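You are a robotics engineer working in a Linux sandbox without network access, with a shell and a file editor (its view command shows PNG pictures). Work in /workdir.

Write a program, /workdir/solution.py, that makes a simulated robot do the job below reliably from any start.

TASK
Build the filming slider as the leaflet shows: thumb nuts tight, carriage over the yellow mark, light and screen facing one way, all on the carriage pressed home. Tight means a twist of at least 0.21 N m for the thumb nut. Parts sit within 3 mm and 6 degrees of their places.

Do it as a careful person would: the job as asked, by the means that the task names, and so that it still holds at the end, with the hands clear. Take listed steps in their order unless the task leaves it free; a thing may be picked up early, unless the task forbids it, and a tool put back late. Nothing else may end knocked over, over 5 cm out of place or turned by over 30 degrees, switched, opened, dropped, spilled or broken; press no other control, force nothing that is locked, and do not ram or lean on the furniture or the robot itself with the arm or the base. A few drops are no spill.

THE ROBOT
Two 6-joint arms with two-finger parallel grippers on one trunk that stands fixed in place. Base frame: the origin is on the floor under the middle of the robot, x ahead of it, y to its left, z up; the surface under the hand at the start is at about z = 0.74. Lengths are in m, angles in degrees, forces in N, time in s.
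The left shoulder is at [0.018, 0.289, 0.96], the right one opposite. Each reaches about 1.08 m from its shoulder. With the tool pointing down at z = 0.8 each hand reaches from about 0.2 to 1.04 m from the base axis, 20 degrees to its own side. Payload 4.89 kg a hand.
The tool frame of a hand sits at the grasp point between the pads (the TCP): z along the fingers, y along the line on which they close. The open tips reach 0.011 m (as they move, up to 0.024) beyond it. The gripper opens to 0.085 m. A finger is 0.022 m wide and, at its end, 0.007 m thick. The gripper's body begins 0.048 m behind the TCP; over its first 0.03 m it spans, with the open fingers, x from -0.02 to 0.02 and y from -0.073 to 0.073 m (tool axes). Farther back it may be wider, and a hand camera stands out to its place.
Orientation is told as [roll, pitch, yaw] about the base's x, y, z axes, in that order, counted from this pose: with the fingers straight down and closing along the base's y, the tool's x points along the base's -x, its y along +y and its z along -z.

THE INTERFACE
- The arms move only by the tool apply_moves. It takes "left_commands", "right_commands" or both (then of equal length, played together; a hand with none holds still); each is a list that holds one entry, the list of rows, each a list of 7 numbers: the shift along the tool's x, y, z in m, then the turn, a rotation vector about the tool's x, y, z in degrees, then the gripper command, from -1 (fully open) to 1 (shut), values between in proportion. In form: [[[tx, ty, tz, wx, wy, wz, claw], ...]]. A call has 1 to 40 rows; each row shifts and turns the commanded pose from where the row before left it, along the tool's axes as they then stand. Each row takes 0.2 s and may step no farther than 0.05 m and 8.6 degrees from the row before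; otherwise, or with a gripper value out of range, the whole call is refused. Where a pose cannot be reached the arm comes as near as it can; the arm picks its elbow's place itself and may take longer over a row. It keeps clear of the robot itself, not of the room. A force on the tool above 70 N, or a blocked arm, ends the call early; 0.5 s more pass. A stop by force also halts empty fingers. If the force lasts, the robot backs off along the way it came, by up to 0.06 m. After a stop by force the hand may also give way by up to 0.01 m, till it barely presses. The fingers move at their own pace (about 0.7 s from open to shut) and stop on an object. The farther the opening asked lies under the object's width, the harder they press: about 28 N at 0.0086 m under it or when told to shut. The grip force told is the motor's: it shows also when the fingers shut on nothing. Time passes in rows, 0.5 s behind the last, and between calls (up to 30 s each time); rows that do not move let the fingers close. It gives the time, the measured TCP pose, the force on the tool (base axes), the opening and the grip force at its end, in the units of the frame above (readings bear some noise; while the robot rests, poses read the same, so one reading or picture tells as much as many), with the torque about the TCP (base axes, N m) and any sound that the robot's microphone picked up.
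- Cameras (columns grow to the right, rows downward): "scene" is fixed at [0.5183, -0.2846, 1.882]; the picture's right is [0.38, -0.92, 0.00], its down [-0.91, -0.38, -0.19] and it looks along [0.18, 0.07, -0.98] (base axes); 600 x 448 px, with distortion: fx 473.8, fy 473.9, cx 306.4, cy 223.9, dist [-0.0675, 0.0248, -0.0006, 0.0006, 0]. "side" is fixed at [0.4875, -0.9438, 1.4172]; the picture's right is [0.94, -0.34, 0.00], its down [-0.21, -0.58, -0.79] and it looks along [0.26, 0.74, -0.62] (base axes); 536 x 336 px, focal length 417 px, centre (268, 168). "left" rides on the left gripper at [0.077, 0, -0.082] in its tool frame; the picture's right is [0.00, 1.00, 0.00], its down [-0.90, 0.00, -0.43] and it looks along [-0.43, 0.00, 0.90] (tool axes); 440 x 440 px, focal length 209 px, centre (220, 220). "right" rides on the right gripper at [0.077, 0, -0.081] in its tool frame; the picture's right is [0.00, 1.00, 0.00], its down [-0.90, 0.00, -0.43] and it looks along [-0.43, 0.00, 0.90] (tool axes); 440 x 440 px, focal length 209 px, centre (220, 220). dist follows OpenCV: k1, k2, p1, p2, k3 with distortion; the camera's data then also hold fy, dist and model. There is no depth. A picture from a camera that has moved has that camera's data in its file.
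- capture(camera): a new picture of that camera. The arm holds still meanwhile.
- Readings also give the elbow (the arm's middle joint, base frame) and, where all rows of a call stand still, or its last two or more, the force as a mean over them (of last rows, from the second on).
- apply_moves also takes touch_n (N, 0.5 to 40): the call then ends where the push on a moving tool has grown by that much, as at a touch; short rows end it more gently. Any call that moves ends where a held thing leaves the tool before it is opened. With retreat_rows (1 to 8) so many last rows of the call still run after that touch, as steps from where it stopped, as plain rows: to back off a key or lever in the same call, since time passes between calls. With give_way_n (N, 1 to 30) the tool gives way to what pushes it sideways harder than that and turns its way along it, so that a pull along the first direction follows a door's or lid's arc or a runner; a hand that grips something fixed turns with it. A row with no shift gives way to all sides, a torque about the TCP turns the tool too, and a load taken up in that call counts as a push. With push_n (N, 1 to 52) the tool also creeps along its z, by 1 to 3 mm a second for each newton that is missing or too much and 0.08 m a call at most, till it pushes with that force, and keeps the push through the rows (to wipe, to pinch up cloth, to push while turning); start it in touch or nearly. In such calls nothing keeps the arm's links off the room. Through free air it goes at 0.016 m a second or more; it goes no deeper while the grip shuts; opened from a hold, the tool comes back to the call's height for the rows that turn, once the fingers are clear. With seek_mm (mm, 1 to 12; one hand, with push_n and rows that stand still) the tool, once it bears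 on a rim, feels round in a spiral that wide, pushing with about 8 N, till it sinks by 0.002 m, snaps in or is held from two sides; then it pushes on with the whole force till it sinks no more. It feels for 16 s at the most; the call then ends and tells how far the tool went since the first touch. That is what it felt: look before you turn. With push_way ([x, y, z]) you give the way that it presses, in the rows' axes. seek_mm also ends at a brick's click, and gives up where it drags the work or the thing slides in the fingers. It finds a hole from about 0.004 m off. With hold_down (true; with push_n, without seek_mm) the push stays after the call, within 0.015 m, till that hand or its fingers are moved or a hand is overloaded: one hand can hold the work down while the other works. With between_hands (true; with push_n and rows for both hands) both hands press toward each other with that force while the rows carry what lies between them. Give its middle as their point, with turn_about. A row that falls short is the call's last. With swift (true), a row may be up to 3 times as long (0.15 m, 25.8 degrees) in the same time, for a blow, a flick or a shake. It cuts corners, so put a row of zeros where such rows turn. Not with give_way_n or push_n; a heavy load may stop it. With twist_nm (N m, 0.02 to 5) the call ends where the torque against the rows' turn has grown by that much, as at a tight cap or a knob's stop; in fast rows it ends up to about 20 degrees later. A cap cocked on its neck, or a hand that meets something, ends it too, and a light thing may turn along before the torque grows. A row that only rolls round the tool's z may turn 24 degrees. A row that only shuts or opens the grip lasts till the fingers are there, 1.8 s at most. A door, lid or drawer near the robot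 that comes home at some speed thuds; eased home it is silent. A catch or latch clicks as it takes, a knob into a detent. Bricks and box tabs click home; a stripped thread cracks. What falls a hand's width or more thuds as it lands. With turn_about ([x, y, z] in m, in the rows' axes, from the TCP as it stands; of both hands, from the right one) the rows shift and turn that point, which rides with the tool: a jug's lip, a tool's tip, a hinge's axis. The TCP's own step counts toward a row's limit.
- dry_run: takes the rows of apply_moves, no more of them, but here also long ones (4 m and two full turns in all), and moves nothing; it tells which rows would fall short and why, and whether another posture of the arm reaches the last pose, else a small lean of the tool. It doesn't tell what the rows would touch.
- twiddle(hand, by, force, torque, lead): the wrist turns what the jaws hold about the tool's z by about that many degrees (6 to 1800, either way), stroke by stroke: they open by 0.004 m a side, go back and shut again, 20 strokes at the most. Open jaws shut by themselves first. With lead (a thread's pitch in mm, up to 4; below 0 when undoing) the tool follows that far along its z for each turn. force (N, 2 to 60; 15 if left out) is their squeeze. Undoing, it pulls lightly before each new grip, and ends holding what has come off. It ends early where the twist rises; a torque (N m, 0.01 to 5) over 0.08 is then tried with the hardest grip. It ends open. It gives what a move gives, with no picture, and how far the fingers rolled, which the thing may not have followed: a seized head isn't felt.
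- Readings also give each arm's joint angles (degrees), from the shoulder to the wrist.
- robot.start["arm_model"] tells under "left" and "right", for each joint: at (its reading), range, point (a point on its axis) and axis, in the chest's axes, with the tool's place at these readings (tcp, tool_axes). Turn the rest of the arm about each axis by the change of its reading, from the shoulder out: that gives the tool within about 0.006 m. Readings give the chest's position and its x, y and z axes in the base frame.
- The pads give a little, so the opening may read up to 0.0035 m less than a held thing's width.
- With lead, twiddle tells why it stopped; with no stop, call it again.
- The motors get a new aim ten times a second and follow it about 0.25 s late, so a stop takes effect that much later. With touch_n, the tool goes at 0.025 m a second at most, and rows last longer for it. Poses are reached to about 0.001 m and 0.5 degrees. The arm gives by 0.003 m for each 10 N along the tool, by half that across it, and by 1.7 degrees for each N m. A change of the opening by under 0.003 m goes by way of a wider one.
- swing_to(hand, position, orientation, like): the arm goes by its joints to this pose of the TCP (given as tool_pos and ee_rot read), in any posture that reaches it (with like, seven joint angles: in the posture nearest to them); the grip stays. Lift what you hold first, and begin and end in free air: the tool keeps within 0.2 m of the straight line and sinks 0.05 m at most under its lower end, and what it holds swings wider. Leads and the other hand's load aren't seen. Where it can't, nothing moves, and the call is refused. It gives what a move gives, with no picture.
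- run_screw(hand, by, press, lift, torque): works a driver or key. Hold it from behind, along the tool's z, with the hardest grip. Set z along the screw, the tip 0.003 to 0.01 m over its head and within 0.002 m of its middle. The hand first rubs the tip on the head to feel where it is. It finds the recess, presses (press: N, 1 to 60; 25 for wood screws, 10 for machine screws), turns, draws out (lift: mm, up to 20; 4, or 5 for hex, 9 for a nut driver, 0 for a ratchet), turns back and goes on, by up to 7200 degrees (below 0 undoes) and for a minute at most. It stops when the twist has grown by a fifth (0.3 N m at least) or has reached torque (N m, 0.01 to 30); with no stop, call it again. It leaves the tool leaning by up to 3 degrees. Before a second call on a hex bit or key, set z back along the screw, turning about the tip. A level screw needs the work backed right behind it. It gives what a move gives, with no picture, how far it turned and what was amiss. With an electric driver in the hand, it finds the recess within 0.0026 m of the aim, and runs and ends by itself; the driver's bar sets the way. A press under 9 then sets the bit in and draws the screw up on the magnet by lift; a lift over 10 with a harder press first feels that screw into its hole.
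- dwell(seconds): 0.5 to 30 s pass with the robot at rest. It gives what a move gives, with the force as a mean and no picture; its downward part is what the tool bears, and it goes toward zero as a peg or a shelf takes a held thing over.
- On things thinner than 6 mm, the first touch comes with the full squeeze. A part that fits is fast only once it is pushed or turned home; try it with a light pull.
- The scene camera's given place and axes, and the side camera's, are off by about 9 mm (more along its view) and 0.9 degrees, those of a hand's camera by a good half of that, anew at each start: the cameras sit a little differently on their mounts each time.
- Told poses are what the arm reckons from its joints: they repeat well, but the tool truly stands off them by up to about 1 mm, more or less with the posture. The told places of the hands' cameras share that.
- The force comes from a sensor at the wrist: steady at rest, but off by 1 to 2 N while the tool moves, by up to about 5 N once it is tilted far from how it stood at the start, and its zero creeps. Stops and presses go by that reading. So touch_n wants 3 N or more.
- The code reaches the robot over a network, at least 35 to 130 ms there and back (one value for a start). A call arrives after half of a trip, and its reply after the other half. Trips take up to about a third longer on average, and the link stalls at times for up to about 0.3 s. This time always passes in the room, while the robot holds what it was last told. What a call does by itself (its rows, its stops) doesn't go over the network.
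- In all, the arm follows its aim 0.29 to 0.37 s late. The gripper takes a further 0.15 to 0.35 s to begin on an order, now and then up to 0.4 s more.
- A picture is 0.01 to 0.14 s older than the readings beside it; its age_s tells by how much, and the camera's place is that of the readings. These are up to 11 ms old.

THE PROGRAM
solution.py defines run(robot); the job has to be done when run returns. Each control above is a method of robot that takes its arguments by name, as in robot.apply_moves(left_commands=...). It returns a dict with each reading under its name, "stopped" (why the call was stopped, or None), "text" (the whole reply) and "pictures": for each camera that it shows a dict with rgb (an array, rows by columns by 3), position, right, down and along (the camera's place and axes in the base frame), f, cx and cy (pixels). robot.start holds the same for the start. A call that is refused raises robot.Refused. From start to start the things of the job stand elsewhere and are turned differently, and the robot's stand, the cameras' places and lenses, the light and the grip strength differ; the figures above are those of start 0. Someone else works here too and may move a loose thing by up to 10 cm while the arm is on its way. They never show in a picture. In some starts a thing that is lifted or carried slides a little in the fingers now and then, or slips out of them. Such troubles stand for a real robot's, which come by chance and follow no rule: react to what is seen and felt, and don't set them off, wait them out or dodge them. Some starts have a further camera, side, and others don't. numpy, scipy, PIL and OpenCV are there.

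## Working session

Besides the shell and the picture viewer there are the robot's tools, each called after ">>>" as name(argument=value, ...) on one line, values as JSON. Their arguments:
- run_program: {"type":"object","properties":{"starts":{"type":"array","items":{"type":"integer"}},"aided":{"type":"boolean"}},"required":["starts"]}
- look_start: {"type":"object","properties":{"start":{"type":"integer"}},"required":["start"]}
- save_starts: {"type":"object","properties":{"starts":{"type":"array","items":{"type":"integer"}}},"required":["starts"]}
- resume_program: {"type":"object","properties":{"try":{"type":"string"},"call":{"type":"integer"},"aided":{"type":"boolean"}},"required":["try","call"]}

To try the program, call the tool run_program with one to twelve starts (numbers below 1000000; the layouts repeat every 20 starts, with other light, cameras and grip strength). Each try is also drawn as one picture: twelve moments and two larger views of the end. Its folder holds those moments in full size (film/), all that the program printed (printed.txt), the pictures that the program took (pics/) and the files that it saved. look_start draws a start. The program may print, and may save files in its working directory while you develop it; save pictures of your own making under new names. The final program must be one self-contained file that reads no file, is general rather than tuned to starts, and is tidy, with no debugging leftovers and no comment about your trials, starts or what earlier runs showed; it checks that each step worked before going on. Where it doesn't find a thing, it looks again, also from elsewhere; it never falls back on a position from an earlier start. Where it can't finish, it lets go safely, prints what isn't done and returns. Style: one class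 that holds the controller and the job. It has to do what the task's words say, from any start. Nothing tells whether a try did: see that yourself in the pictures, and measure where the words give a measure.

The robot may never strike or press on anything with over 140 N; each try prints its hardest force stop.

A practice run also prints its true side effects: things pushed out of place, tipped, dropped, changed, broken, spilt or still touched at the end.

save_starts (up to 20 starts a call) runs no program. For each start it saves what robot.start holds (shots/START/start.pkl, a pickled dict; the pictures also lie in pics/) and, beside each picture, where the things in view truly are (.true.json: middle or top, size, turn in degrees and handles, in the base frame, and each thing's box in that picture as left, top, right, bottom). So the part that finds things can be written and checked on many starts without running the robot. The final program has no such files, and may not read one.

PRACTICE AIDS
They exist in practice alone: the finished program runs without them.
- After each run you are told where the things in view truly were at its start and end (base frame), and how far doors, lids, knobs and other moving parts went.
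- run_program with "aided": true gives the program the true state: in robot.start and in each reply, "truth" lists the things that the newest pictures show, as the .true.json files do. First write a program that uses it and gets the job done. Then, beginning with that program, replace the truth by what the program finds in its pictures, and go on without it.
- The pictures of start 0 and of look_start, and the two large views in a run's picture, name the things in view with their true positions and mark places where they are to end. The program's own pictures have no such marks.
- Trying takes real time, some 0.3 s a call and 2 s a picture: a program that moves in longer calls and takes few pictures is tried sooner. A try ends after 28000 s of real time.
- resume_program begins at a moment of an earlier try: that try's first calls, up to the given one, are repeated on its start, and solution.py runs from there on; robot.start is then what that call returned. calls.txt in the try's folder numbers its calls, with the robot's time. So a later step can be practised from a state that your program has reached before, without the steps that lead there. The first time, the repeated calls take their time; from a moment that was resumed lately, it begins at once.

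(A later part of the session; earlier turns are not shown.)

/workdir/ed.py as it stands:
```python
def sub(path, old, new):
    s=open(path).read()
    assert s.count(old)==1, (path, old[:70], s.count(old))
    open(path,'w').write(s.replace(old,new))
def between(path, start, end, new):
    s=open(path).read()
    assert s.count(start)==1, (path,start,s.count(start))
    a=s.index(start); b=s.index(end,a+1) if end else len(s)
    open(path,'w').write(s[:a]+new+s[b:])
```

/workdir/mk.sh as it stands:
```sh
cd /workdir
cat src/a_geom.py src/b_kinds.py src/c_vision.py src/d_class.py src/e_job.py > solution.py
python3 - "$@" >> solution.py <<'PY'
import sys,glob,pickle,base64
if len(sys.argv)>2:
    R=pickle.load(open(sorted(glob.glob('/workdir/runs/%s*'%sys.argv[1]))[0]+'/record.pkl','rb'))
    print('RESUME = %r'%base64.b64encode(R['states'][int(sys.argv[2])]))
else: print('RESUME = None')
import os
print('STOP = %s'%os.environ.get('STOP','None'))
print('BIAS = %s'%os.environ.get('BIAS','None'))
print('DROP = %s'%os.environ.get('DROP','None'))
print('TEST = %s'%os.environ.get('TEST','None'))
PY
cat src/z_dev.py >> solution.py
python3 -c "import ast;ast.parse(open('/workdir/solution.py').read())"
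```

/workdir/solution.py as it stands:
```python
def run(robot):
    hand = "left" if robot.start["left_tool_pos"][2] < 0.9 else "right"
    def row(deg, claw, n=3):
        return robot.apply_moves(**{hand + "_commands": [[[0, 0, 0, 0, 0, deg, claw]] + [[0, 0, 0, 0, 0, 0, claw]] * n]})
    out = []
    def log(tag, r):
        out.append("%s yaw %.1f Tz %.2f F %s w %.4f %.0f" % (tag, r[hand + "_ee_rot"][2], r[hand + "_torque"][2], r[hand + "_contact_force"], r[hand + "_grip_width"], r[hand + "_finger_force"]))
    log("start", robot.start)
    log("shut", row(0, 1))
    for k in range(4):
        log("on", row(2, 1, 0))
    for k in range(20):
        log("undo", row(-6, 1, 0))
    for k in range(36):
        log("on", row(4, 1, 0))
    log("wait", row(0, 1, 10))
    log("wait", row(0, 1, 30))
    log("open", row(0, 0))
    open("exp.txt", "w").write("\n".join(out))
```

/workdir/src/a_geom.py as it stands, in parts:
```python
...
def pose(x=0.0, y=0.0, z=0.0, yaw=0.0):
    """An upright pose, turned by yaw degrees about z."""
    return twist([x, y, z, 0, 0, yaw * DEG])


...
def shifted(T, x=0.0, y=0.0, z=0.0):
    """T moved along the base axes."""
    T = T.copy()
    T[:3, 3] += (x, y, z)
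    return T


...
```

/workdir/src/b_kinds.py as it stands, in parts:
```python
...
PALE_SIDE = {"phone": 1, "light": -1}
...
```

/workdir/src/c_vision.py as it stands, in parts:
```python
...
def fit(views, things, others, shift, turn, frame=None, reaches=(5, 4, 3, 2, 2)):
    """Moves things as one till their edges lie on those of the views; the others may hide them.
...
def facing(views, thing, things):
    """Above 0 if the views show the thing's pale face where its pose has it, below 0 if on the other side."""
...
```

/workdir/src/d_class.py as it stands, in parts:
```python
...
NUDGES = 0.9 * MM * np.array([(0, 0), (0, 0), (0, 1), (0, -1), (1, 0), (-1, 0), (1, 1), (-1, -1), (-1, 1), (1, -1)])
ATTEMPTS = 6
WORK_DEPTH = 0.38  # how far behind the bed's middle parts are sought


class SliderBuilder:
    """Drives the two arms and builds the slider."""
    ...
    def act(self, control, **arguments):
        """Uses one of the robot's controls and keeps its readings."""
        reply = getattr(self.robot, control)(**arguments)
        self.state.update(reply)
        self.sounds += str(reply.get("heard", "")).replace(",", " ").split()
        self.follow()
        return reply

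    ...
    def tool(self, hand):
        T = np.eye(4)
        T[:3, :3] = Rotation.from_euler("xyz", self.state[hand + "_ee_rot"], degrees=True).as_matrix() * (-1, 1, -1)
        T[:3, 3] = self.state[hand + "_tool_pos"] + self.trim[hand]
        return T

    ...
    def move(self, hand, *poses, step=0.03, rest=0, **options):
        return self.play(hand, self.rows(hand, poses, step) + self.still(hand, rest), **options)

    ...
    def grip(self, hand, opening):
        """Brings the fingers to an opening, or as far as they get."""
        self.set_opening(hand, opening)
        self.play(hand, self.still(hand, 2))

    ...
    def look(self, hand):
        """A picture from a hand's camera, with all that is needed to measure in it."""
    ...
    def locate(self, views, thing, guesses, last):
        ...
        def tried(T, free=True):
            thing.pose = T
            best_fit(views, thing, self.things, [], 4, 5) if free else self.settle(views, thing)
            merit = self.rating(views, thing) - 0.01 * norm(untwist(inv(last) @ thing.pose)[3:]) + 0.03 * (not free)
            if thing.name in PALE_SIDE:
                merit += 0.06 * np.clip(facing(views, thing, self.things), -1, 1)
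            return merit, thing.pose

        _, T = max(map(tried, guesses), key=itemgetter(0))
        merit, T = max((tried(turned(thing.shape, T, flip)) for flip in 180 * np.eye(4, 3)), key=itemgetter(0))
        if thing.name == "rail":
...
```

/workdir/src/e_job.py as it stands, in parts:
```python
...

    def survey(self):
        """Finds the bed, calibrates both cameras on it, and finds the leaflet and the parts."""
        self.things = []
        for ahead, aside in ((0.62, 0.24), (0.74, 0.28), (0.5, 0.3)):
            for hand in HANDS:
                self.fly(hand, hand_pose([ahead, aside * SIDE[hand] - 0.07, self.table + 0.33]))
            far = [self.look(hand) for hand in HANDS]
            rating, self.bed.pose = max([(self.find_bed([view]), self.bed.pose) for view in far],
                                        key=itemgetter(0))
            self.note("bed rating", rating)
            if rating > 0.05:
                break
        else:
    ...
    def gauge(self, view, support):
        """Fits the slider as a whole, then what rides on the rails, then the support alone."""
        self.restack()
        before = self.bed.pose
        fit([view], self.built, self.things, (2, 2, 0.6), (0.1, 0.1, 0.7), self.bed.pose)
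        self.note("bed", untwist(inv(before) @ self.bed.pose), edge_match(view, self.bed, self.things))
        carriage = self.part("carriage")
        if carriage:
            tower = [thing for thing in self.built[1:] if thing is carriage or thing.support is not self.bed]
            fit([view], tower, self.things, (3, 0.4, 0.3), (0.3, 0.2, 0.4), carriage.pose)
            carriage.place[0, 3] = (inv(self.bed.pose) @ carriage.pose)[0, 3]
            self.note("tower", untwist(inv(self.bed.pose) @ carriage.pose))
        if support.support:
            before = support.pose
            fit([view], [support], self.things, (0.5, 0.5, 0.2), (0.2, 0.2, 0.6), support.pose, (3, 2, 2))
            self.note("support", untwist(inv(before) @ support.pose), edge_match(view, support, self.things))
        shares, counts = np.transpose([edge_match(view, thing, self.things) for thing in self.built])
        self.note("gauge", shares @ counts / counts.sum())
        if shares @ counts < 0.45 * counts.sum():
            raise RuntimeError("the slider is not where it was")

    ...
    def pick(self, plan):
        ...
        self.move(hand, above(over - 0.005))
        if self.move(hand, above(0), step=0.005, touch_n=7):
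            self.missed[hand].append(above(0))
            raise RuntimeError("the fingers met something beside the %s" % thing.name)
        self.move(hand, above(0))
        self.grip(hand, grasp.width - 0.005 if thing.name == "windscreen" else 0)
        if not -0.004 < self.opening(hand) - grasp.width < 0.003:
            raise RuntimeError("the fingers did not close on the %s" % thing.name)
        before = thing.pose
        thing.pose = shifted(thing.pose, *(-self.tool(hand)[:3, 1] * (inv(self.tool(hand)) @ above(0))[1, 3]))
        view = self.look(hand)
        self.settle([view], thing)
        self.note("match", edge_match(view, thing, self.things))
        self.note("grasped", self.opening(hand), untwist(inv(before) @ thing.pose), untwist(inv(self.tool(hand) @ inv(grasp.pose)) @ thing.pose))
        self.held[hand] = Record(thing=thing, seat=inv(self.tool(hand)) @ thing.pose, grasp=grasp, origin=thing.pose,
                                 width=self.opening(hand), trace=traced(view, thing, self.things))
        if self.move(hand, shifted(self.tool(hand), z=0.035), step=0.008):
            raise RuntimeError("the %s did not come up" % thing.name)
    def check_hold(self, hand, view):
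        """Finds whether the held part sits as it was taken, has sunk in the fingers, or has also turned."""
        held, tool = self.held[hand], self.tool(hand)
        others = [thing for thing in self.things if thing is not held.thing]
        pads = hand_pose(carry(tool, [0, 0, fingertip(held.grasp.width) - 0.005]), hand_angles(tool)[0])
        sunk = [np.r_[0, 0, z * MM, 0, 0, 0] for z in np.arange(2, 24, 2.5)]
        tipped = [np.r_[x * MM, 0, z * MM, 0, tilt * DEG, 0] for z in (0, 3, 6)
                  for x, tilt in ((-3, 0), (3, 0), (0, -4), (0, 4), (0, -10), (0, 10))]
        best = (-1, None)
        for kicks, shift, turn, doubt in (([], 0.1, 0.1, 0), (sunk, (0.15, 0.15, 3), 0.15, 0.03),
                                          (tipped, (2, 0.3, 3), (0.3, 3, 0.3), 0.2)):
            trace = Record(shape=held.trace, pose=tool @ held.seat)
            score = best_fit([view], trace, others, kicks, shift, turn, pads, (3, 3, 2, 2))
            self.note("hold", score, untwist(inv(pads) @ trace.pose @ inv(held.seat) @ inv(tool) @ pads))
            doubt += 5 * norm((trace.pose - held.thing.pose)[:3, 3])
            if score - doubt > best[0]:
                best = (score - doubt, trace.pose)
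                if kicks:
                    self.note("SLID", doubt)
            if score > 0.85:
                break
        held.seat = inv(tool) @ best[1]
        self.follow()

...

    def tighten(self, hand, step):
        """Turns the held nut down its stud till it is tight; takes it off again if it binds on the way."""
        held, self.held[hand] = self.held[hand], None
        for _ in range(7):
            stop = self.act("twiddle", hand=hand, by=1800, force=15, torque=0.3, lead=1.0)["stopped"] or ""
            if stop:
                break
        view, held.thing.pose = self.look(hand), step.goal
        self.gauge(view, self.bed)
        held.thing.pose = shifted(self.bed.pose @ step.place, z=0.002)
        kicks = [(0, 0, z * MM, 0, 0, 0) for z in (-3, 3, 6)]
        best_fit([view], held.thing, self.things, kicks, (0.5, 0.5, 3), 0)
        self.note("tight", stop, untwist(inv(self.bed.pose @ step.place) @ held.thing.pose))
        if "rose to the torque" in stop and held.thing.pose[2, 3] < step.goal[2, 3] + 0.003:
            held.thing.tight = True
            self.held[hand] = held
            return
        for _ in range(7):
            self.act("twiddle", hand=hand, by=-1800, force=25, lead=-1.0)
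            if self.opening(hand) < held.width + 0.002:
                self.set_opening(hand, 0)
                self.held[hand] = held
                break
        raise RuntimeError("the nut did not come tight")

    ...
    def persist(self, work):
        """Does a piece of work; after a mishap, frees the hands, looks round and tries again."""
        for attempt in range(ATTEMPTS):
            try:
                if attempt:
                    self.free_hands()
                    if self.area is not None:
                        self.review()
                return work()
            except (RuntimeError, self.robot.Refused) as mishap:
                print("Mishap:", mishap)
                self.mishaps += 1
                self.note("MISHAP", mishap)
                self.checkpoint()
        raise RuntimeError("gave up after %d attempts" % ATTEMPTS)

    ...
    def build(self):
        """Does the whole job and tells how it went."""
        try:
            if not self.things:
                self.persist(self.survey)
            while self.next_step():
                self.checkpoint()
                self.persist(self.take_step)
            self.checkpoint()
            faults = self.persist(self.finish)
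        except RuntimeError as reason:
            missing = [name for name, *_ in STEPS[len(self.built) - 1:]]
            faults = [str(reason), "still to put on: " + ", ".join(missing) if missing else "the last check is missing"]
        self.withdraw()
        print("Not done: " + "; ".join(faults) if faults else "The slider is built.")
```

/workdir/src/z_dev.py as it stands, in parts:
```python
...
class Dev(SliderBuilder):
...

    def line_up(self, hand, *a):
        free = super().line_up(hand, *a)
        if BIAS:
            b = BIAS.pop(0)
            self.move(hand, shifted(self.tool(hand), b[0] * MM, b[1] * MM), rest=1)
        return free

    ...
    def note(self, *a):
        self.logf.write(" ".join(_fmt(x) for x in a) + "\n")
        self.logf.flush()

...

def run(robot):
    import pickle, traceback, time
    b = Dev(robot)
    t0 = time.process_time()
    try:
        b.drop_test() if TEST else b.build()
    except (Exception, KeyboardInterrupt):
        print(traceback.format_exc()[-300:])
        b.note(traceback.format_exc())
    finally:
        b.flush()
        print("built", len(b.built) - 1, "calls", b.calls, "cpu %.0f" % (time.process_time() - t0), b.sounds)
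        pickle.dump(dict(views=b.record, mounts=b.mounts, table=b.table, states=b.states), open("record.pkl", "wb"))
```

```bash
cd /workdir; cp /tmp/sol_024.py solution.py; cat src/a_geom.py; sed -n 1,230p src/c_vision.py
```

```text
"""Builds the filming slider with two arms.

Every part is described by a few boxes and cylinders.  These shapes are fitted to the edges in the
hand cameras' pictures: to calibrate the cameras, to find the parts on the table, to see how a part
sits in the fingers and to see where it has to go.  Parts are set down by touch, pressed or screwed
home, and looked at again before the next step.  Lengths are in metres unless a shape gives them in
millimetres; poses are 4 x 4 matrices in the base frame.
"""
from functools import lru_cache, partial
from itertools import islice, product
from operator import itemgetter
from types import SimpleNamespace as Record

import cv2
import numpy as np
from numpy.linalg import inv, norm
from scipy.spatial.transform import Rotation

MM = 0.001
DEG = np.pi / 180
HANDS = ("left", "right")


# ------------------------------------------------------------------------------------ poses

def pose(x=0.0, y=0.0, z=0.0, yaw=0.0):
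    """An upright pose, turned by yaw degrees about z."""
    return twist([x, y, z, 0, 0, yaw * DEG])


def twist(step):
    """The pose of a shift and a rotation vector."""
    T = np.eye(4)
    T[:3, :3] = cv2.Rodrigues(np.array(step[3:], float))[0]
    T[:3, 3] = step[:3]
    return T


def untwist(T):
    return np.r_[T[:3, 3], Rotation.from_matrix(T[:3, :3]).as_rotvec()]


def carry(T, points):
    return np.asarray(points) @ T[:3, :3].T + T[:3, 3]


def shifted(T, x=0.0, y=0.0, z=0.0):
    """T moved along the base axes."""
    T = T.copy()
    T[:3, 3] += (x, y, z)
    return T


def yaw_of(T):
    return np.arctan2(T[1, 0], T[0, 0]) / DEG


def tilt_of(T):
    return np.arccos(np.clip(T[2, 2], -1, 1)) / DEG


def hand_pose(position, yaw=0.0, lean=0.0, cant=0.0):
    """A tool pose with the fingers down, leaning by degrees away from the camera's side and canted to one finger's."""
    return pose(*position, yaw) @ twist([0, 0, 0, cant * DEG, 0, 0]) @ twist([0, 0, 0, 0, (180 - lean) * DEG, 0])


def hand_angles(T):
    """The yaw, the lean and the cant of a tool pose."""
    return np.array([np.arctan2(-T[0, 1], T[1, 1]), np.arctan2(-T[2, 0], -T[2, 2]), np.arcsin(T[2, 1])]) / DEG


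def alike(T, other, distance, angle):
    """Whether two poses lie within a distance and an angle of each other."""
    error = untwist(inv(T) @ other)
    return norm(error[:3]) < distance and norm(error[3:]) < angle * DEG


def wrap(angle, period=360.0):
    return (angle + period / 2) % period - period / 2


# ----------------------------------------------------------------------------------- shapes

def box(length, width, low, high, x=0.0, y=0.0):
    """A box, given in millimetres, as its lowest and highest corner."""
    return MM * np.array([[x - length / 2, y - width / 2, low], [x + length / 2, y + width / 2, high]])


def rod(diameter, low, high, x=0.0, y=0.0, axis=2):
    """A cylinder along an axis, given in millimetres; x and y place it on the two following axes."""
    order = [(axis + 1) % 3, (axis + 2) % 3, axis]
    return Record(r=diameter * MM / 2, low=low * MM, high=high * MM, at=MM * np.array([x, y]), order=order)


def rim(cylinder, height, count):
    """Points round a cylinder and the tangents there."""
    angle = (np.arange(count) + 0.5) * 2 * np.pi / count
    ring = np.c_[np.cos(angle), np.sin(angle)]
    points, tangents = np.zeros((2, count, 3))
    points[:, cylinder.order] = np.c_[cylinder.at + cylinder.r * ring, np.full(count, height)]
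    tangents[:, cylinder.order[:2]] = np.c_[-ring[:, 1], ring[:, 0]]
    return points, tangents


def stroke(start, end):
    """Points along a straight edge and the tangents there."""
    length = norm(end - start)
    count = int(np.clip(length / 0.00153, 2, 12 + length / 0.0053))
    points = start + np.outer((np.arange(count) + 0.5) / count, end - start)
    return points, np.tile((end - start) / length, (count, 1))


def inside(shape, points, margin=0.0):
    """Which points lie in the shape, grown by the margin."""
    found = np.zeros(len(points), bool)
    for low, high in shape.boxes:
        found |= ((points > low - margin) & (points < high + margin)).all(1)
    for c in shape.rods:
        q = points[:, c.order]
        found |= ((norm(q[:, :2] - c.at, axis=1) < c.r + margin)
                  & (q[:, 2] > c.low - margin) & (q[:, 2] < c.high + margin))
    return found


def make_shape(boxes=(), rods=(), holes=(), lines=()):
    """A union of boxes and cylinders with its edges; holes and lines are drawn on its surface."""
    shape = Record(boxes=list(boxes), rods=list(rods), hulls=[])
    edges = []
    probe = 0.00021
    for corners in boxes:
        shape.hulls.append(np.array([[x, y, z] for x in corners[:, 0] for y in corners[:, 1] for z in corners[:, 2]]))
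        for axis in range(3):
            u, v = np.eye(3)[[(axis + 1) % 3, (axis + 2) % 3]]
            for i in (0, 1):
                for j in (0, 1):
                    start, end = (corners[i] * u + corners[j] * v + corners[k] * np.eye(3)[axis] for k in (0, 1))
                    points, tangents = stroke(start, end)
                    solid = sum(inside(shape, points + probe * (a * u + b * v)).astype(int)
                                for a in (-1, 1) for b in (-1, 1))
                    edges.append((points[solid % 2 == 1], tangents[solid % 2 == 1]))
    for c in rods:
        shape.hulls.append(np.vstack([rim(c, height, 16)[0] for height in (c.low, c.high)]))
        edges += [rim(c, height, int(12 + c.r / 0.00053)) for height in (c.low, c.high)]
    edges += [rim(c, c.high, 20) for c in holes]
    edges += [stroke(MM * np.array(start, float), MM * np.array(end, float)) for start, end in lines]
    shape.points, shape.tangents = (np.vstack(column) for column in zip(*edges))
    shape.corners = corners = np.vstack(shape.hulls or [shape.points])
    shape.low, shape.high = corners.min(0), corners.max(0)
    shape.bounds = np.array([hull.min(0) for hull in shape.hulls]), np.array([hull.max(0) for hull in shape.hulls])
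    shape.middle = (shape.low + shape.high) / 2
    shape.radius = norm(shape.high - shape.middle)
    flanks = [stroke(*ends)[0] for c in rods for ends in zip(rim(c, c.low, 8)[0], rim(c, c.high, 8)[0])]
    shape.probes = np.vstack([shape.points[::3], corners] + [points[::2] for points in flanks])
    return shape


def heights(shape, T):
    """The heights of a shape's corners."""
    return carry(T, shape.corners)[:, 2]


def turned(shape, T, turn):
    """T after a turn about the shape's middle, given as a rotation vector in degrees along the shape's axes."""
    return T @ twist(np.r_[shape.middle, DEG * np.asarray(turn)]) @ pose(*-shape.middle)


def levelled(shape, T, level):
    """The pose nearest to T in which the shape lies square on a level surface."""
    up = T[2, :3]
    face = np.sign(up) * (np.arange(3) == np.abs(up).argmax())
    axis = np.cross(face, up)
    T = turned(shape, T, axis / max(norm(axis), 1e-9) * np.arctan2(norm(axis), face @ up) / DEG)
    return shifted(T, z=level - heights(shape, T).min())


def hides(shape, points, eye, margin=-0.00015):
    """Which points the shape, grown by the margin, hides from the eye."""
    ray = eye - points
    ray[np.abs(ray) < 1e-9] = 1e-9
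    hidden = np.zeros(len(points), bool)
    for low, high in shape.boxes:
        a, b = (low - margin - points) / ray, (high + margin - points) / ray
        hidden |= np.maximum(np.minimum(a, b).max(1), 0) < np.minimum(np.maximum(a, b).min(1), 1)
    for c in shape.rods:
        q, d = points[:, c.order], ray[:, c.order]
        offset = q[:, :2] - c.at
        square = (d[:, :2] ** 2).sum(1)
        nearest = -(offset * d[:, :2]).sum(1) / square
        half = np.sqrt(np.maximum(nearest ** 2 - ((offset ** 2).sum(1) - (c.r + margin) ** 2) / square, 0))
        a, b = (c.low - margin - q[:, 2]) / d[:, 2], (c.high + margin - q[:, 2]) / d[:, 2]
        enter = np.maximum(np.maximum(nearest - half, np.minimum(a, b)), 0)
        hidden |= enter < np.minimum(np.minimum(nearest + half, np.maximum(a, b)), 1)
    return hidden


def edges_from(shape, eye):
    """The shape's edges, with the flanks of its cylinders as the eye sees them."""
    edges = [(shape.points, shape.tangents)]
    for c in shape.rods:
        offset = eye[c.order[:2]] - c.at
        if norm(offset) > 1.2 * c.r:
            for side in (-1, 1):
                angle = np.arctan2(offset[1], offset[0]) + side * np.arccos(c.r / norm(offset))
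                ends = np.zeros((2, 3))
                ends[:, c.order[:2]] = c.at + c.r * np.array([np.cos(angle), np.sin(angle)])
                ends[:, c.order[2]] = c.low, c.high
                edges.append(stroke(*ends))
    return (np.vstack(column) for column in zip(*edges))


def touching(shape, T, other, other_T, margin):
    """Whether two shapes come within the margin of each other."""
    for a, b, relative in ((shape, other, inv(other_T) @ T), (other, shape, inv(T) @ other_T)):
        middle = carry(relative, a.middle)
        if norm(middle - np.clip(middle, b.low, b.high)) > a.radius + 2 * margin:
            return False
        points = carry(relative, a.probes)
        points = points[((points > b.low - margin) & (points < b.high + margin)).all(1)]
        if len(points) and inside(b, points, margin).any():
            return True
    return False


# ----------------------------------------------------------------------------------- pictures

def ramp(value, zero, one):
    return np.clip((value - zero) / (one - zero), 0, 1)


def project(view, points):
    """Pixels and depths of points in the base frame."""
    q = carry(inv(view.camera), points)
    depth = np.maximum(q[..., 2:], 0.005)
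    return view.centre + view.f * q[..., :2] / depth, q[..., 2]


def on_plane(view, pixels, height):
    """Where the rays through pixels meet a level plane."""
    pixels = np.asarray(pixels, float)
    ray = np.concatenate([(pixels - view.centre) / view.f, np.ones_like(pixels[..., :1])], -1) @ view.camera[:3, :3].T
    return view.camera[:3, 3] + ray * (height - view.camera[2, 3]) / np.minimum(ray[..., 2:], -1e-3)


def silhouette(view, shape, T, size=None, origin=(0, 0)):
    """The mask of a shape in a view, or in a window of it."""
    mask = np.zeros(view.rgb.shape[:2] if size is None else size, np.uint8)
    for hull in shape.hulls:
        pixels, depth = project(view, carry(T, hull))
        if depth.min() > 0.005:
            corners = cv2.convexHull(np.round((pixels - origin) * 8).astype(np.int32))
            cv2.fillConvexPoly(mask, corners, 255, cv2.LINE_8, 3)
    return mask > 0


def grow(mask, pixels):
    return cv2.dilate(mask.astype(np.uint8), cv2.getStructuringElement(cv2.MORPH_ELLIPSE, (2 * pixels + 1,) * 2)) > 0


def edge_channels(rgb):
    """Brightness and two colour differences, in which edges are sought."""
    level = 60 * (rgb.astype(np.float32) / 90) ** 1.5
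    red, green, blue = cv2.split(level)
    return cv2.merge([(red + green + blue) / 3, 0.7 * (red - blue), 0.7 * (green - (red + blue) / 2)])


def tints(rgb):
    """Red against green, green against blue and the brightness, all as logarithms."""
    red, green, blue = cv2.split(np.log(cv2.GaussianBlur(rgb.astype(np.float32), (0, 0), 0.6) + 8))
    return np.dstack([red - green, green - blue, green])


def table_tint(tint, mask):
    """The tint of the table: the commonest warm colour among the masked pixels."""
    pixels = tint[mask][::3]
    warm = pixels[(pixels[:, 1] > 0.12) & (pixels[:, 1] < 0.55) & (np.abs(pixels[:, 0] - 0.15) < 0.3)]
    if len(warm) < 300:
        return None
    middle = np.median(warm, 0)
    for spread in (0.08, 0.05, 0.03):
        near = warm[norm((warm - middle) * (1, 1, 0.15), axis=1) < spread]
        middle = near.mean(0) if len(near) else middle
    return middle


def colour_maps(tint):
    """How surely each pixel has each colour, from its tint against the table's."""
    red, yellow, bright = np.moveaxis(tint, 2, 0)
    blue = ramp(red, -0.25, -0.5) * ramp(yellow, -0.2, -0.4)
    grey = ramp(red + yellow, -0.08, -0.26)
    dark = ramp(bright, -0.5, -0.9) * ramp(red, 0.12, 0.04)
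    return {"blue": blue,
            "red": ramp(red, 0.25, 0.65) * ramp(yellow, 0.45, 0.25),
            "orange": ramp(red, 0.12, 0.28) * ramp(yellow, 0.25, 0.5),
            "yellow": ramp(red, 0.25, 0.15) * ramp(yellow, 0.15, 0.4),
            "plain": np.maximum(grey, dark) * (1 - blue),
            "pale": ramp(bright, -0.6, -0.3),
            "paper": ramp(red + yellow, -0.1, -0.22) * ramp(bright, 0.0, 0.2) * (1 - blue)}


def visible_edges(view, thing, things):
    """The thing's edge points that the view shows: in the base frame, as pixels, and their normals."""
    eye = view.camera[:3, 3]
    local_eye = carry(inv(thing.pose), eye)
    points, tangents = edges_from(thing.shape, local_eye)
    seen = ~hides(thing.shape, points, local_eye)
    points, tangents = carry(thing.pose, points[seen]), tangents[seen] @ thing.pose[:3, :3].T
    pixels, depth = project(view, points)
    along = project(view, points + 1e-4 * tangents)[0] - pixels
    length = norm(along, axis=1)
    seen = ((depth > 0.02) & (pixels > 4).all(1) & (pixels < np.array(view.rgb.shape[1::-1]) - 5).all(1)
            & (length * depth > 0.25e-4 * view.f))
    blockers = [] if thing.shape is FINGER_EDGES else [(view.gripper, view.tool, 0.0008)]
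    blockers += [(other.shape, other.pose, -0.0002) for other in things if other is not thing]
    for shape, T, margin in blockers:
        ray, middle = points[seen] - eye, carry(T, shape.middle) - eye
        if (norm(np.cross(ray, middle), axis=1) < shape.radius * norm(ray, axis=1)).any():
            seen[seen] = ~hides(shape, carry(inv(T), points[seen]), carry(inv(T), eye), margin)
    along = along[seen] / length[seen, None]
    return points[seen], pixels[seen], np.c_[-along[:, 1], along[:, 0]]


def nearest_edges(view, pixels, normals, reach):
    """How far along each normal the picture has an edge, and how surely."""
    steps = np.arange(-reach - 1, reach + 1.01, 0.5)
    profile = 0
    for aside in (-1, 0, 1):
        at = (pixels + aside * normals[:, ::-1] * (-1, 1))[:, None] + steps[:, None] * normals[:, None]
        profile = profile + cv2.remap(view.channels, at.astype(np.float32), None, cv2.INTER_CUBIC,
                                      borderMode=cv2.BORDER_REPLICATE) / 3
    slope, steps = norm(profile[:, 2:] - profile[:, :-2], axis=2), steps[1:-1]
    peak = (slope[:, 1:-1] >= slope[:, 2:]) & (slope[:, 1:-1] > slope[:, :-2])
    merit = peak * np.minimum(slope[:, 1:-1], 25) * np.exp(-0.5 * (steps[1:-1] / (0.6 * reach)) ** 2)
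    best, rows = merit.argmax(1) + 1, np.arange(len(pixels))
    before, top, after = slope[rows, best - 1], slope[rows, best], slope[rows, best + 1]
    offset = steps[best] + 0.5 * np.clip(0.5 * (before - after) / np.minimum(before - 2 * top + after, -1e-6), -1, 1)
    return offset, ramp(top, 2, 12) * (merit.max(1) > 0)


def edge_terms(view, thing, things, reach):
    """For each visible edge point: its place, pixels gained per metre moved, pixels to go, and its weight."""
    points, pixels, normals = visible_edges(view, thing, things)
    offset, sure = nearest_edges(view, pixels, normals, reach) if len(points) else np.zeros((2, 0))
    q = carry(inv(view.camera), points)
    pull = view.f / q[:, 2:] * np.c_[normals, -(normals * q[:, :2]).sum(1) / q[:, 2]]
    weight = sure / (1 + (offset / (0.3 * reach)) ** 2) ** 2 / 1.2 ** 2
    return points, pull @ view.camera[:3, :3].T, offset, weight


def leverage(frame, points, pull):
    """Pixels gained by each shift and turn along a frame's axes."""
    local = pull @ frame[:3, :3]
    return np.c_[local, np.cross(carry(inv(frame), points), local)]


def best_step(terms, sigma, total):
    """The weighted least-squares step for (jacobian, offset, weight) terms, held back by the expected errors."""
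    jacobian, offset, weight = (np.concatenate(column) for column in zip(*terms))
    jacobian = jacobian * sigma
    normal = jacobian.T @ (jacobian * weight[:, None]) + np.eye(len(sigma))
    return sigma * np.linalg.solve(normal, jacobian.T @ (weight * offset) - total / sigma)


def fit(views, things, others, shift, turn, frame=None, reaches=(5, 4, 3, 2, 2)):
    """Moves things as one till their edges lie on those of the views; the others may hide them.

    shift and turn are the expected errors, in millimetres and degrees, along the frame's axes.
    """
    frame = pose(*things[0].pose[:3, 3]) if frame is None else frame
    sigma = np.maximum(np.r_[np.broadcast_to(shift, 3) * MM, np.broadcast_to(turn, 3) * DEG], 1e-8)
    total = np.zeros(6)
    for reach in reaches:
        terms = [edge_terms(view, thing, others, reach) for view in views for thing in things]
        step = best_step([(leverage(frame, *term[:2]), *term[2:]) for term in terms], sigma, total)
        total += step
        motion = frame @ twist(step) @ inv(frame)
        frame = motion @ frame
        for thing in things:
            thing.pose = motion @ thing.pose


def rough_mount(views):
    """A camera's shift from its told place, judged by the fingertips, which stand still in its pictures."""
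    view = views[0]
    picture = cv2.GaussianBlur(np.median([each.channels[..., 0] for each in views], 0), (0, 0), 1.2)
    strength = np.sqrt(np.hypot(*np.gradient(picture)))
    shifts = MM * np.mgrid[-16:17, -16:17, -26:27:2].reshape(3, -1).T
    q = carry(inv(view.told) @ view.tool, FINGER_EDGES.points) - shifts[:, None]
    pixels = np.clip(np.round(view.centre + view.f * q[..., :2] / q[..., 2:]), 0, min(picture.shape) - 1).astype(int)
    return pose(*shifts[strength[pixels[..., 1], pixels[..., 0]].sum(1).argmax()])


def fit_mounts(views, bed, mounts, reaches):
    """Fits the cameras' places on the hands and the bed's pose to the edges of the bed and the open fingers."""
    sigma = np.r_[np.tile([0.005] * 3 + [0.7 * DEG] * 3, 2), 0.008, 0.008, 0.002, 1e-8, 1e-8, 2 * DEG]
    for reach in reaches:
        terms = []
        for view in views:
            for thing in (bed, Record(shape=FINGER_EDGES, pose=view.tool)):
                points, pull, offset, weight = edge_terms(view, thing, [], reach)
                jacobian = np.zeros((len(points), 3, 6))
                jacobian[:, HANDS.index(view.hand)] = -leverage(view.camera, points, pull)
                jacobian[:, 2] = leverage(bed.pose, points, pull) * (thing is bed)
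                terms.append((jacobian.reshape(-1, 18), offset, weight))
        steps = [twist(step) for step in best_step(terms, sigma, np.zeros(18)).reshape(3, 6)]
        bed.pose = bed.pose @ steps[2]
        for hand, step in zip(HANDS, steps):
            mounts[hand] = mounts[hand] @ step
        for view in views:
            view.camera = view.told @ mounts[view.hand]


def edge_match(view, thing, things):
    """The share of the thing's visible edge points that lie on an edge of the picture, and their count."""
    points, pixels, normals = visible_edges(view, thing, things)
    if len(points) < 4:
        return 0.0, len(points)
    offset, sure = nearest_edges(view, pixels, normals, 2)
    return float(np.mean(ramp(sure, 0, 0.5) * ramp(np.abs(offset), 1.3, 0.6))), len(points)


def agreement(views, thing, things):
    """The share of the thing's edge points in all the views that lie on an edge."""
    shares, counts = np.transpose([edge_match(view, thing, things) for view in views])
    return shares @ counts / (counts.sum() + 5)


def best_fit(views, thing, things, kicks, shift, turn, frame=None, reaches=(5, 4, 3, 2, 2)):
    """Fits a thing from its pose and from poses kicked along the frame's axes; keeps the best and gives its agreement."""
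    frame = pose(*carry(thing.pose, thing.shape.middle), yaw_of(thing.pose)) if frame is None else frame
    start, best = thing.pose, (-1.0, thing.pose)
    for kick in [np.zeros(6), *kicks]:
        thing.pose = frame @ twist(kick) @ inv(frame) @ start
        fit(views, [thing], things, shift, turn, frame, reaches)
        score = agreement(views, thing, things)
        if score > best[0] + 0.01:
            best = (score, thing.pose)
        if score > 0.9:
            break
    thing.pose = best[1]
    return best[0]


def traced(view, thing, things):
    """A shape that consists of the thing's edges just where the view shows them."""
    points, pixels, normals = visible_edges(view, thing, things)
    offset, sure = nearest_edges(view, pixels, normals, 3)
    across = view.camera[:3, :2]
    points = points + (normals * (offset * project(view, points)[1] / view.f)[:, None]) @ across.T
    shape = Record(**{**vars(thing.shape), "boxes": [], "rods": []})
    shape.points = carry(inv(thing.pose), points[sure > 0.5])
    shape.tangents = (normals[sure > 0.5, ::-1] * (1, -1)) @ across.T @ thing.pose[:3, :3]
```

```bash
cd /workdir; sed -n 230,470p src/c_vision.py; cat ed.py
```

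```text
    shape.tangents = (normals[sure > 0.5, ::-1] * (1, -1)) @ across.T @ thing.pose[:3, :3]
    return shape


def colour_of(view, thing):
    if thing.name == "bed":
        return np.maximum(view.colours["plain"], view.colours["yellow"])
    return view.colours[thing.colour]


def colour_match(view, thing, things=()):
    """How well the thing's colour fills its silhouette and ends there, and the share of it in view."""
    mask = silhouette(view, thing.shape, thing.pose)
    pixels = project(view, carry(thing.pose, thing.shape.corners))[0]
    if mask.sum() < 20:
        return 0.0, 0.0
    usable, taken = view.open.copy(), np.zeros_like(mask)
    for other in things:
        if other is not thing and norm(other.pose[:3, 3] - thing.pose[:3, 3]) < 0.4:
            covered = grow(silhouette(view, other.shape, other.pose), 1)
            taken |= covered
            probes = carry(inv(other.pose) @ thing.pose, thing.shape.probes)
            if hides(other.shape, probes, carry(inv(other.pose), view.camera[:3, 3]), -0.0015).mean() > 0.12:
                usable &= ~covered
    framed = np.prod(np.ptp(np.clip(pixels, 0, mask.shape[::-1]), axis=0) / np.ptp(pixels, axis=0))
    inner, outer = mask & usable, grow(mask, 2 + int(0.1 * mask.sum() ** 0.5)) & ~mask & usable
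    if inner.sum() < 20 or outer.sum() < 10:
        return 0.0, 0.0
    colour = colour_of(view, thing)
    contrast = colour[inner].mean() - (colour * (1 - 0.55 * taken))[outer].mean()
    return float(contrast), float(framed * inner.sum() / mask.sum())


def best_match(view, thing, colour, seed, yaws, slack, rest):
    """The best pose near a seed point among some yaws, found by sliding the silhouette over a colour map."""
    best = (-1.0, None)
    for yaw in yaws:
        T = pose(yaw=yaw) @ rest
        T = shifted(T, *(seed[:2] - carry(T, thing.shape.middle)[:2]))
        pixels, depth = project(view, carry(T, thing.shape.corners))
        if depth.min() < 0.02 or np.ptp(pixels, axis=0).max() > 900:
            continue
        origin = np.floor(pixels.min(0)).astype(int) - 8
        size = np.ceil(pixels.max(0)).astype(int) + 8 - origin
        mask = silhouette(view, thing.shape, T, tuple(size[::-1]), origin)
        ring = grow(mask, min(2 + int(0.1 * mask.sum() ** 0.5), 7)) & ~mask
        template = (mask / mask.sum() - ring / ring.sum()).astype(np.float32)
        window = cv2.warpAffine(colour, np.float32([[1, 0, slack - origin[0]], [0, 1, slack - origin[1]]]),
                                tuple(int(n) for n in size + 2 * slack), flags=cv2.INTER_NEAREST)
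        _, score, _, at = cv2.minMaxLoc(cv2.matchTemplate(window, template, cv2.TM_CCORR))
        if score > best[0]:
            middle = carry(T, thing.shape.middle)
            moved = on_plane(view, project(view, middle)[0] + at - slack, middle[2])
            best = (score, shifted(T, *(moved - middle)))
    return best


def candidates(view, thing, rest, ignore=()):
    """Poses at which the view may show the thing, lying as rest tells; ignore lists known things."""
    usable = view.open.copy()
    for other in ignore:
        usable &= ~grow(silhouette(view, other.shape, other.pose), 2)
    colour = colour_of(view, thing)
    signed = ((colour - 0.5) * usable).astype(np.float32)
    height = carry(rest, thing.shape.middle)[2]
    extent = np.sort(thing.shape.high - thing.shape.low)
    blobs = cv2.morphologyEx(((colour > 0.5) & usable).astype(np.uint8), cv2.MORPH_CLOSE, np.ones((3, 3), np.uint8))
    _, _, stats, centres = cv2.connectedComponentsWithStats(blobs)
    period = thing.period if tilt_of(rest) < 1 else 360
    turn = np.clip(0.3 / thing.shape.radius, 3, 15)
    found = []
    for (_, _, width, tall, area), centre in zip(stats[1:], centres[1:]):
        seed = on_plane(view, centre, height)
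        scale = view.f / max(project(view, seed)[1], 0.01)
        if scale < 250 or not 0.2 * extent[2] * extent[0] < area / scale ** 2 < 3 * extent[2] * extent[1] + 0.04:
            continue
        slack = int(max(6, (max(width, tall) - 0.6 * extent[2] * scale) / 2))
        score, T = best_match(view, thing, signed, seed, np.arange(0, period or 1, 2 * turn), slack, rest)
        if score > 0.25:
            first = yaw_of(T @ inv(rest))
            yaws = first + turn * np.array([-1, -0.5, 0, 0.5, 1]) if period else [0]
            score, T = best_match(view, thing, signed, carry(T, thing.shape.middle), yaws, 6, rest)
            if score > 0.4:
                found.append((score, T))
    return found


def stray_edges(view, things):
    """For each of 8 directions, how far each pixel is from an edge that the known things do not account for."""
    smooth = cv2.GaussianBlur(view.channels, (0, 0), 0.7)
    dx, dy = (cv2.Sobel(smooth, cv2.CV_16S, *order, scale=4) for order in ((1, 0), (0, 1)))
    known = np.zeros(view.open.shape, np.uint8)
    for thing in things:
        _, pixels, normals = visible_edges(view, thing, things)
        along = 4 * normals[:, ::-1] * (-1, 1)
        cv2.polylines(known, np.int32(np.round(np.stack([pixels - along, pixels + along], 1))), False, 1, 3)
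        if thing.name == "leaflet":
            known |= silhouette(view, thing.shape, thing.pose)
    edges = (cv2.Canny(dx, dy, 40, 70, L2gradient=True) > 0) & view.open & (known == 0)
    dx, dy = np.float32(dx), np.float32(dy)
    direction = np.arctan2(-2 * (dx * dy).sum(2), (dy ** 2 - dx ** 2).sum(2)) / 2 / DEG
    return np.array([cv2.distanceTransform(np.uint8(~edges | (np.abs(wrap(direction - 22.5 * k, 180)) > 20)),
                                           cv2.DIST_L2, 3) for k in range(8)])


@lru_cache(maxsize=None)
def aspects(name):
    """A kind's edge points and their tangents as seen from many sides, and points inside it; from its middle."""
    shape, chance = KINDS[name].shape, np.random.default_rng(0)
    sides = chance.normal(size=(400, 3))
    sides /= norm(sides, axis=1)[:, None]
    edges = []
    for side in sides:
        points, tangents = edges_from(shape, shape.middle + 0.3 * side)
        seen = np.flatnonzero(~hides(shape, points, shape.middle + 0.3 * side) & (np.abs(tangents @ side) < 0.95))
        seen = seen[np.linspace(0, len(seen) - 1, 48).astype(int)]
        edges.append(np.r_[points[seen], points[seen] + MM * tangents[seen]] - shape.middle)
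    within = chance.uniform(shape.low, shape.high, (400, 3))
    return sides, np.array(edges), within[inside(shape, within, -MM)][:24] - shape.middle


def likeness(views, thing, turns, middles, blur):
    """For many poses at once, how well the thing's edges and colour meet those that are left over in the views."""
    sides, edges, within = aspects(thing.name)
    total = weight = 0
    for view in views:
        nearest = ((view.camera[:3, 3] - middles)[:, None] @ turns @ sides.T)[:, 0].argmax(1)
        local = np.concatenate([edges[nearest], np.broadcast_to(within, (len(turns), *within.shape))], 1)
        pixels = project(view, local @ turns.transpose(0, 2, 1) + middles[:, None])[0]
        along = pixels[:, 48:96] - pixels[:, :48]
        direction = np.round(np.arctan2(along[..., 1], along[..., 0]) / (22.5 * DEG)).astype(int) % 8
        column, row = np.moveaxis(np.round(np.clip(pixels, 0, len(view.open) - 1)).astype(int), 2, 0)
        seen = view.open[row, column] & (np.minimum(row, column) > 0) & (np.maximum(row, column) < len(view.open) - 1)
        near = seen[:, :48] / (1 + (view.stray[direction, row[:, :48], column[:, :48]] / blur) ** 2)
        colour = (colour_of(view, thing)[row, column] * seen)[:, 96:].sum(1) / (seen[:, 96:].sum(1) + 1)
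        total, weight = total + near.mean(1) * (0.15 + colour), weight + seen[:, :48].mean(1)
    return total / (weight + 1)


def ground(things, table):
    """A function that gives the height of the table, or of the low things on it, under points."""
    def cells(points):
        return np.clip((points[..., :2] + (0, 1)) / 0.002, 0, 999).astype(np.int32)

    level = np.full((1000, 1000), table)
    hulls = [carry(thing.pose, hull) for thing in things if thing.name not in ("leaflet", "prop")
             for hull in thing.shape.hulls]
    for hull in sorted(hulls, key=lambda hull: hull[:, 2].max()):
        if hull[:, 2].min() < table + 0.06:
            cv2.fillConvexPoly(level, cv2.convexHull(cells(hull)), hull[:, 2].max())
    return lambda points: level[tuple(np.moveaxis(cells(points), -1, 0)[::-1])]


def fallen_poses(views, thing, things, table, spot):
    """Poses in which the thing may have come to rest near a spot, by a random search that keeps the likeliest."""
    chance, under = np.random.default_rng(), ground(things, table)
    probes = thing.shape.probes[chance.integers(len(thing.shape.probes), size=60)] - thing.shape.middle
    for view in views:
        view.stray = stray_edges(view, things)

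    def likeliest(turns, middles, blur, count):
        points = probes @ turns.as_matrix().transpose(0, 2, 1) + middles[:, None]
        middles[:, 2] += (under(points) - points[..., 2]).max(1)
        order = np.argsort(-likeness(views, thing, turns.as_matrix(), middles, blur))[:count]
        return turns[order], middles[order]

    poses = []
    for face in FACES.repeat(3, 0):
        count = 12000
        tilts = chance.normal(0, 0.25, (count, 3)) * (1, 1, 0) * (chance.random((count, 1)) < 0.5)
        turns = (Rotation.from_rotvec(np.outer(chance.uniform(0, 2 * np.pi, count), (0, 0, 1)))
                 * Rotation.from_rotvec(tilts) * Rotation.from_rotvec(face * DEG))
        turns, middles = likeliest(turns, spot + chance.normal(0, 0.05, (count, 3)), 6, 60)
        for blur in (5, 5, 4, 4, 3, 3, 2, 2):
            parents = np.arange(1500) % len(middles)
            step = chance.normal(0, blur * MM, (1500, 6)) * chance.random((1500, 1))
            turns, middles = likeliest(Rotation.from_rotvec(step[:, 3:] * 1.5 / thing.shape.radius) * turns[parents],
                                       middles[parents] + step[:, :3], blur, 10 * blur)
        poses.append(twist(np.r_[middles[0], turns[0].as_rotvec()]) @ pose(*-thing.shape.middle))
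    return poses


def new_thing(name, T=None):
    k = KINDS[name]
    return Record(name=name, shape=k.shape, colour=k.colour, period=k.period, pose=T, support=None, place=None,
                  tight=False)


def sits_at(thing, goal):
    """Whether a thing is within 2.5 mm and 5 degrees of a pose, or of one that looks the same."""
    error = inv(goal) @ thing.pose
    turn = abs(wrap(yaw_of(error), thing.period)) if thing.period else 0
    return norm(error[:3, 3]) < 0.0025 and max(tilt_of(error), turn) < 5


def leaflet_pose(views, bed):
    """Where the leaflet leans behind the bed: its border is paper, and what lies round it is not."""
    border = np.vstack([np.linspace((-200, 0), (200, 0), 15)] + [np.linspace((213 * s, 10), (213 * s, 130), 7)
                                                                  for s in SIDES])
    inward = np.array([(0, 7)] * 15 + [(-7 * s, 0) for s in SIDES for _ in range(7)])
    points = carry(LEAFLET_SLOPE, MM * np.c_[np.vstack([border + inward, border - inward]), np.zeros(2 * len(border))])
    shifts = MM * np.mgrid[-240:241:8, 100:361:7, 0:1].reshape(3, -1).T
    best = (-np.inf, None)
    for yaw in range(-20, 21, 2):
        score = 0
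        for view in views:
            paper = np.where(view.open, view.colours["paper"], np.nan).astype(np.float32)
            pixels = project(view, carry(bed.pose, carry(pose(yaw=yaw), points) + shifts[:, None]))[0]
            seen = cv2.remap(paper, pixels.astype(np.float32), None, cv2.INTER_NEAREST, borderValue=np.nan)
            score = score + np.nansum(seen[:, :len(border)] - seen[:, len(border):], 1)
        best = max(best, (score.max(), bed.pose @ pose(*shifts[score.argmax()], yaw)), key=itemgetter(0))
    return best


def facing(views, thing, things):
    """Above 0 if the views show the thing's pale face where its pose has it, below 0 if on the other side."""
    low, high = thing.shape.boxes[-1]
    vote = 0.0
    for view in views:
        eye = view.camera[:3, 3]
        side = np.sign(carry(inv(thing.pose), eye)[1])
        points = carry(thing.pose, [[x * high[0], side * high[1], low[2] + z * (high[2] - low[2])]
                                    for x in np.linspace(-0.5, 0.5, 5) for z in (0.45, 0.6, 0.75)])
        sight = eye - points.mean(0)
        square = abs(sight @ thing.pose[:3, 1]) / norm(sight)
        pixels = np.round(project(view, points)[0]).astype(int)
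        seen = (pixels >= 0).all(1) & (pixels < view.open.shape[::-1]).all(1)
        for other in things:
            if other is not thing:
                seen &= ~hides(other.shape, carry(inv(other.pose), points), carry(inv(other.pose), eye))
        column, row = pixels[seen].T
        pale = (2 * view.colours["pale"][row, column] - 1) * view.open[row, column]
        vote += ramp(square, 0.2, 0.5) * side * PALE_SIDE[thing.name] * pale.sum() / len(points)
    return vote
def sub(path, old, new):
    s=open(path).read()
    assert s.count(old)==1, (path, old[:70], s.count(old))
    open(path,'w').write(s.replace(old,new))
def between(path, start, end, new):
    s=open(path).read()
    assert s.count(start)==1, (path,start,s.count(start))
    a=s.index(start); b=s.index(end,a+1) if end else len(s)
    open(path,'w').write(s[:a]+new+s[b:])
```

```bash
cd /workdir; cat > p5.py <<'EOF'
exec(open('ed.py').read())
E='src/e_job.py'; D='src/d_class.py'; Z='src/z_dev.py'
between(E, '    def tighten(self, hand, step):', '        view, held.thing.pose = self.look(hand), step.goal', '''    def tighten(self, hand, step):
        """Turns the held nut down its stud till it is tight; takes it off again if it binds on the way."""
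        held, self.held[hand] = self.held[hand], None
        lowest = step.goal @ inv(held.seat)
        for torque in NUT_TORQUES:
            stop = self.act("twiddle", hand=hand, by=1800, force=15, torque=torque, lead=1.0)["stopped"] or ""
            if stop:
                break
            x, y, z = (lowest - self.tool(hand))[:3, 3]
            self.move(hand, shifted(self.tool(hand), x, y, max(z, 0)), step=0.002)
''')
sub(E, '''        if "rose to the torque" in stop and held.thing.pose[2, 3] < step.goal[2, 3] + 0.003:
            held.thing.tight = True
''', '''        if held.thing.pose[2, 3] < step.goal[2, 3] + 0.003 and (not stop or "rose to the torque" in stop):
            held.thing.tight = bool(stop)
''')
sub(D, 'ATTEMPTS = 6\n', '''# The twist asked for in each round on a nut: the later, lesser one is within the reach of a weak grip.
NUT_TORQUES = 3 * (0.3,) + 5 * (0.26,)
ATTEMPTS = 6
''')
sub(E, '''                best = (score - doubt, trace.pose)
                if kicks:
                    self.note("SLID", doubt)
''', '''                best = (score - doubt, trace.pose)
                self.note("SLID" if kicks else "held", doubt)
''')
sub(E, '''            if thing.name in PALE_SIDE:
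                self.note("facing", facing([view], thing, self.things))
                if facing([view], thing, self.things) < -0.25:
                    thing.pose = thing.pose @ pose(yaw=180)
                    raise RuntimeError("the %s faces the other way" % thing.name)
''', '''            self.note("facing", thing.name in PALE_SIDE and facing([view], thing, self.things))
            if thing.name in PALE_SIDE and facing([view], thing, self.things) < -0.25:
                thing.pose = thing.pose @ pose(yaw=180)
                raise RuntimeError("the %s faces the other way" % thing.name)
''')
sub(E, '''            if not self.things:
                self.persist(self.survey)
''', '''            self.persist(self.survey)
''')
sub(Z, '''    def line_up(self, hand, *a):''', '''    def survey(self):
        if not getattr(self, "resumed", False):
            super().survey()

    def line_up(self, hand, *a):''')
s=open(E).read()
assert s.count('except (RuntimeError, self.robot.Refused) as mishap')==2
open(E,'w').write(s.replace('except (RuntimeError, self.robot.Refused) as mishap','except (*TROUBLES, self.robot.Refused) as mishap'))
sub(D, 'ATTEMPTS = 6\n', 'ATTEMPTS = 6\nTROUBLES = (RuntimeError, ValueError, LookupError, cv2.error)\n')
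sub(E, '''                self.note("MISHAP", mishap)
''', '''                self.note("MISHAP", mishap, "" if isinstance(mishap, RuntimeError) else __import__("traceback").format_exc())
''')
# values that only the notes use
sub(E, '''        before = self.bed.pose
        fit([view], self.built,''', '''        before = self.bed.pose  # DEV
        fit([view], self.built,''')
sub(E, '''            before = support.pose
''', '''            before = support.pose  # DEV
''')
sub(E, '''        before = thing.pose
''', '''        before = thing.pose  # DEV
''')
EOF
python3 p5.py
cat > mkfinal.py <<'EOF'
import ast, re, sys
src = "".join(open("/workdir/src/%s.py" % n).read() for n in "a_geom b_kinds c_vision d_class e_job".split())
lines = [l for l in src.split("\n") if not re.match(r"\s*self\.(note|checkpoint)\(", l) and not l.endswith("# DEV")]
text = "\n".join(lines).rstrip("\n") + '\n\n\ndef run(robot):\n    SliderBuilder(robot).build()\n'
text = re.sub(r"\n{4,}", "\n\n\n", text)
tree = ast.parse(text)
open(sys.argv[1], "w").write(text)
print(len(text.split("\n")), "lines; long:", [(i + 1, len(l)) for i, l in enumerate(text.split("\n")) if len(l) > 120])
defs = [n.name for n in ast.walk(tree) if isinstance(n, (ast.FunctionDef, ast.ClassDef))]
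defs += [t.id for n in tree.body if isinstance(n, ast.Assign) for t in n.targets if isinstance(t, ast.Name)]
defs += [a.asname or a.name for n in tree.body if isinstance(n, (ast.Import, ast.ImportFrom)) for a in n.names]
print("used once:", [d for d in defs if len(re.findall(r"\b%s\b" % d, text)) < 2])
for f in ast.walk(tree):
    if isinstance(f, ast.FunctionDef):
        stored = {n.id for n in ast.walk(f) if isinstance(n, ast.Name) and isinstance(n.ctx, ast.Store)} | {a.arg for a in f.args.args}
        loaded = {n.id for n in ast.walk(f) if isinstance(n, ast.Name) and isinstance(n.ctx, ast.Load)}
        if stored - loaded - {"_"}:
            print("unused in", f.name, stored - loaded - {"_"})
EOF
python3 mkfinal.py /tmp/final.py; sh mk.sh
```

```text
1880 lines; long: [(351, 122), (596, 122), (1232, 121), (1293, 121)]
used once: ['run', '__init__']
```

```bash
cd /workdir; for n in 351 596 1232 1293; do sed -n "${n},$((n+1))p" /tmp/final.py; done
```

```text
    for (rank, grip), flip, lean in product(enumerate(KINDS[name].grips), (0, 180) if KINDS[name].period == 360 else (0,),
                                            (0,) if name == "nut" else (0, -12, 12, -22, 22, -32, 32)):
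    """Fits a thing from its pose and from poses kicked along the frame's axes; keeps the best and gives its agreement."""
    frame = pose(*carry(thing.pose, thing.shape.middle), yaw_of(thing.pose)) if frame is None else frame
        spots = [thing.pose[:3, 3] for thing in self.loose(*KIT)] + [carry(leaflet.pose, (0.2 * s, 0, 0)) for s in SIDES]
        self.area = cv2.convexHull(np.float32(spots)[:, :2].copy())
            close = [self.look_at(hand, spot, 0.24, heading + yaw, lean) for yaw, lean in ((-110, 0), (0, 15), (110, 0))]
            self.locate(close, thing, guesses + fallen_poses(close, thing, self.things, self.table, spot), last)
```

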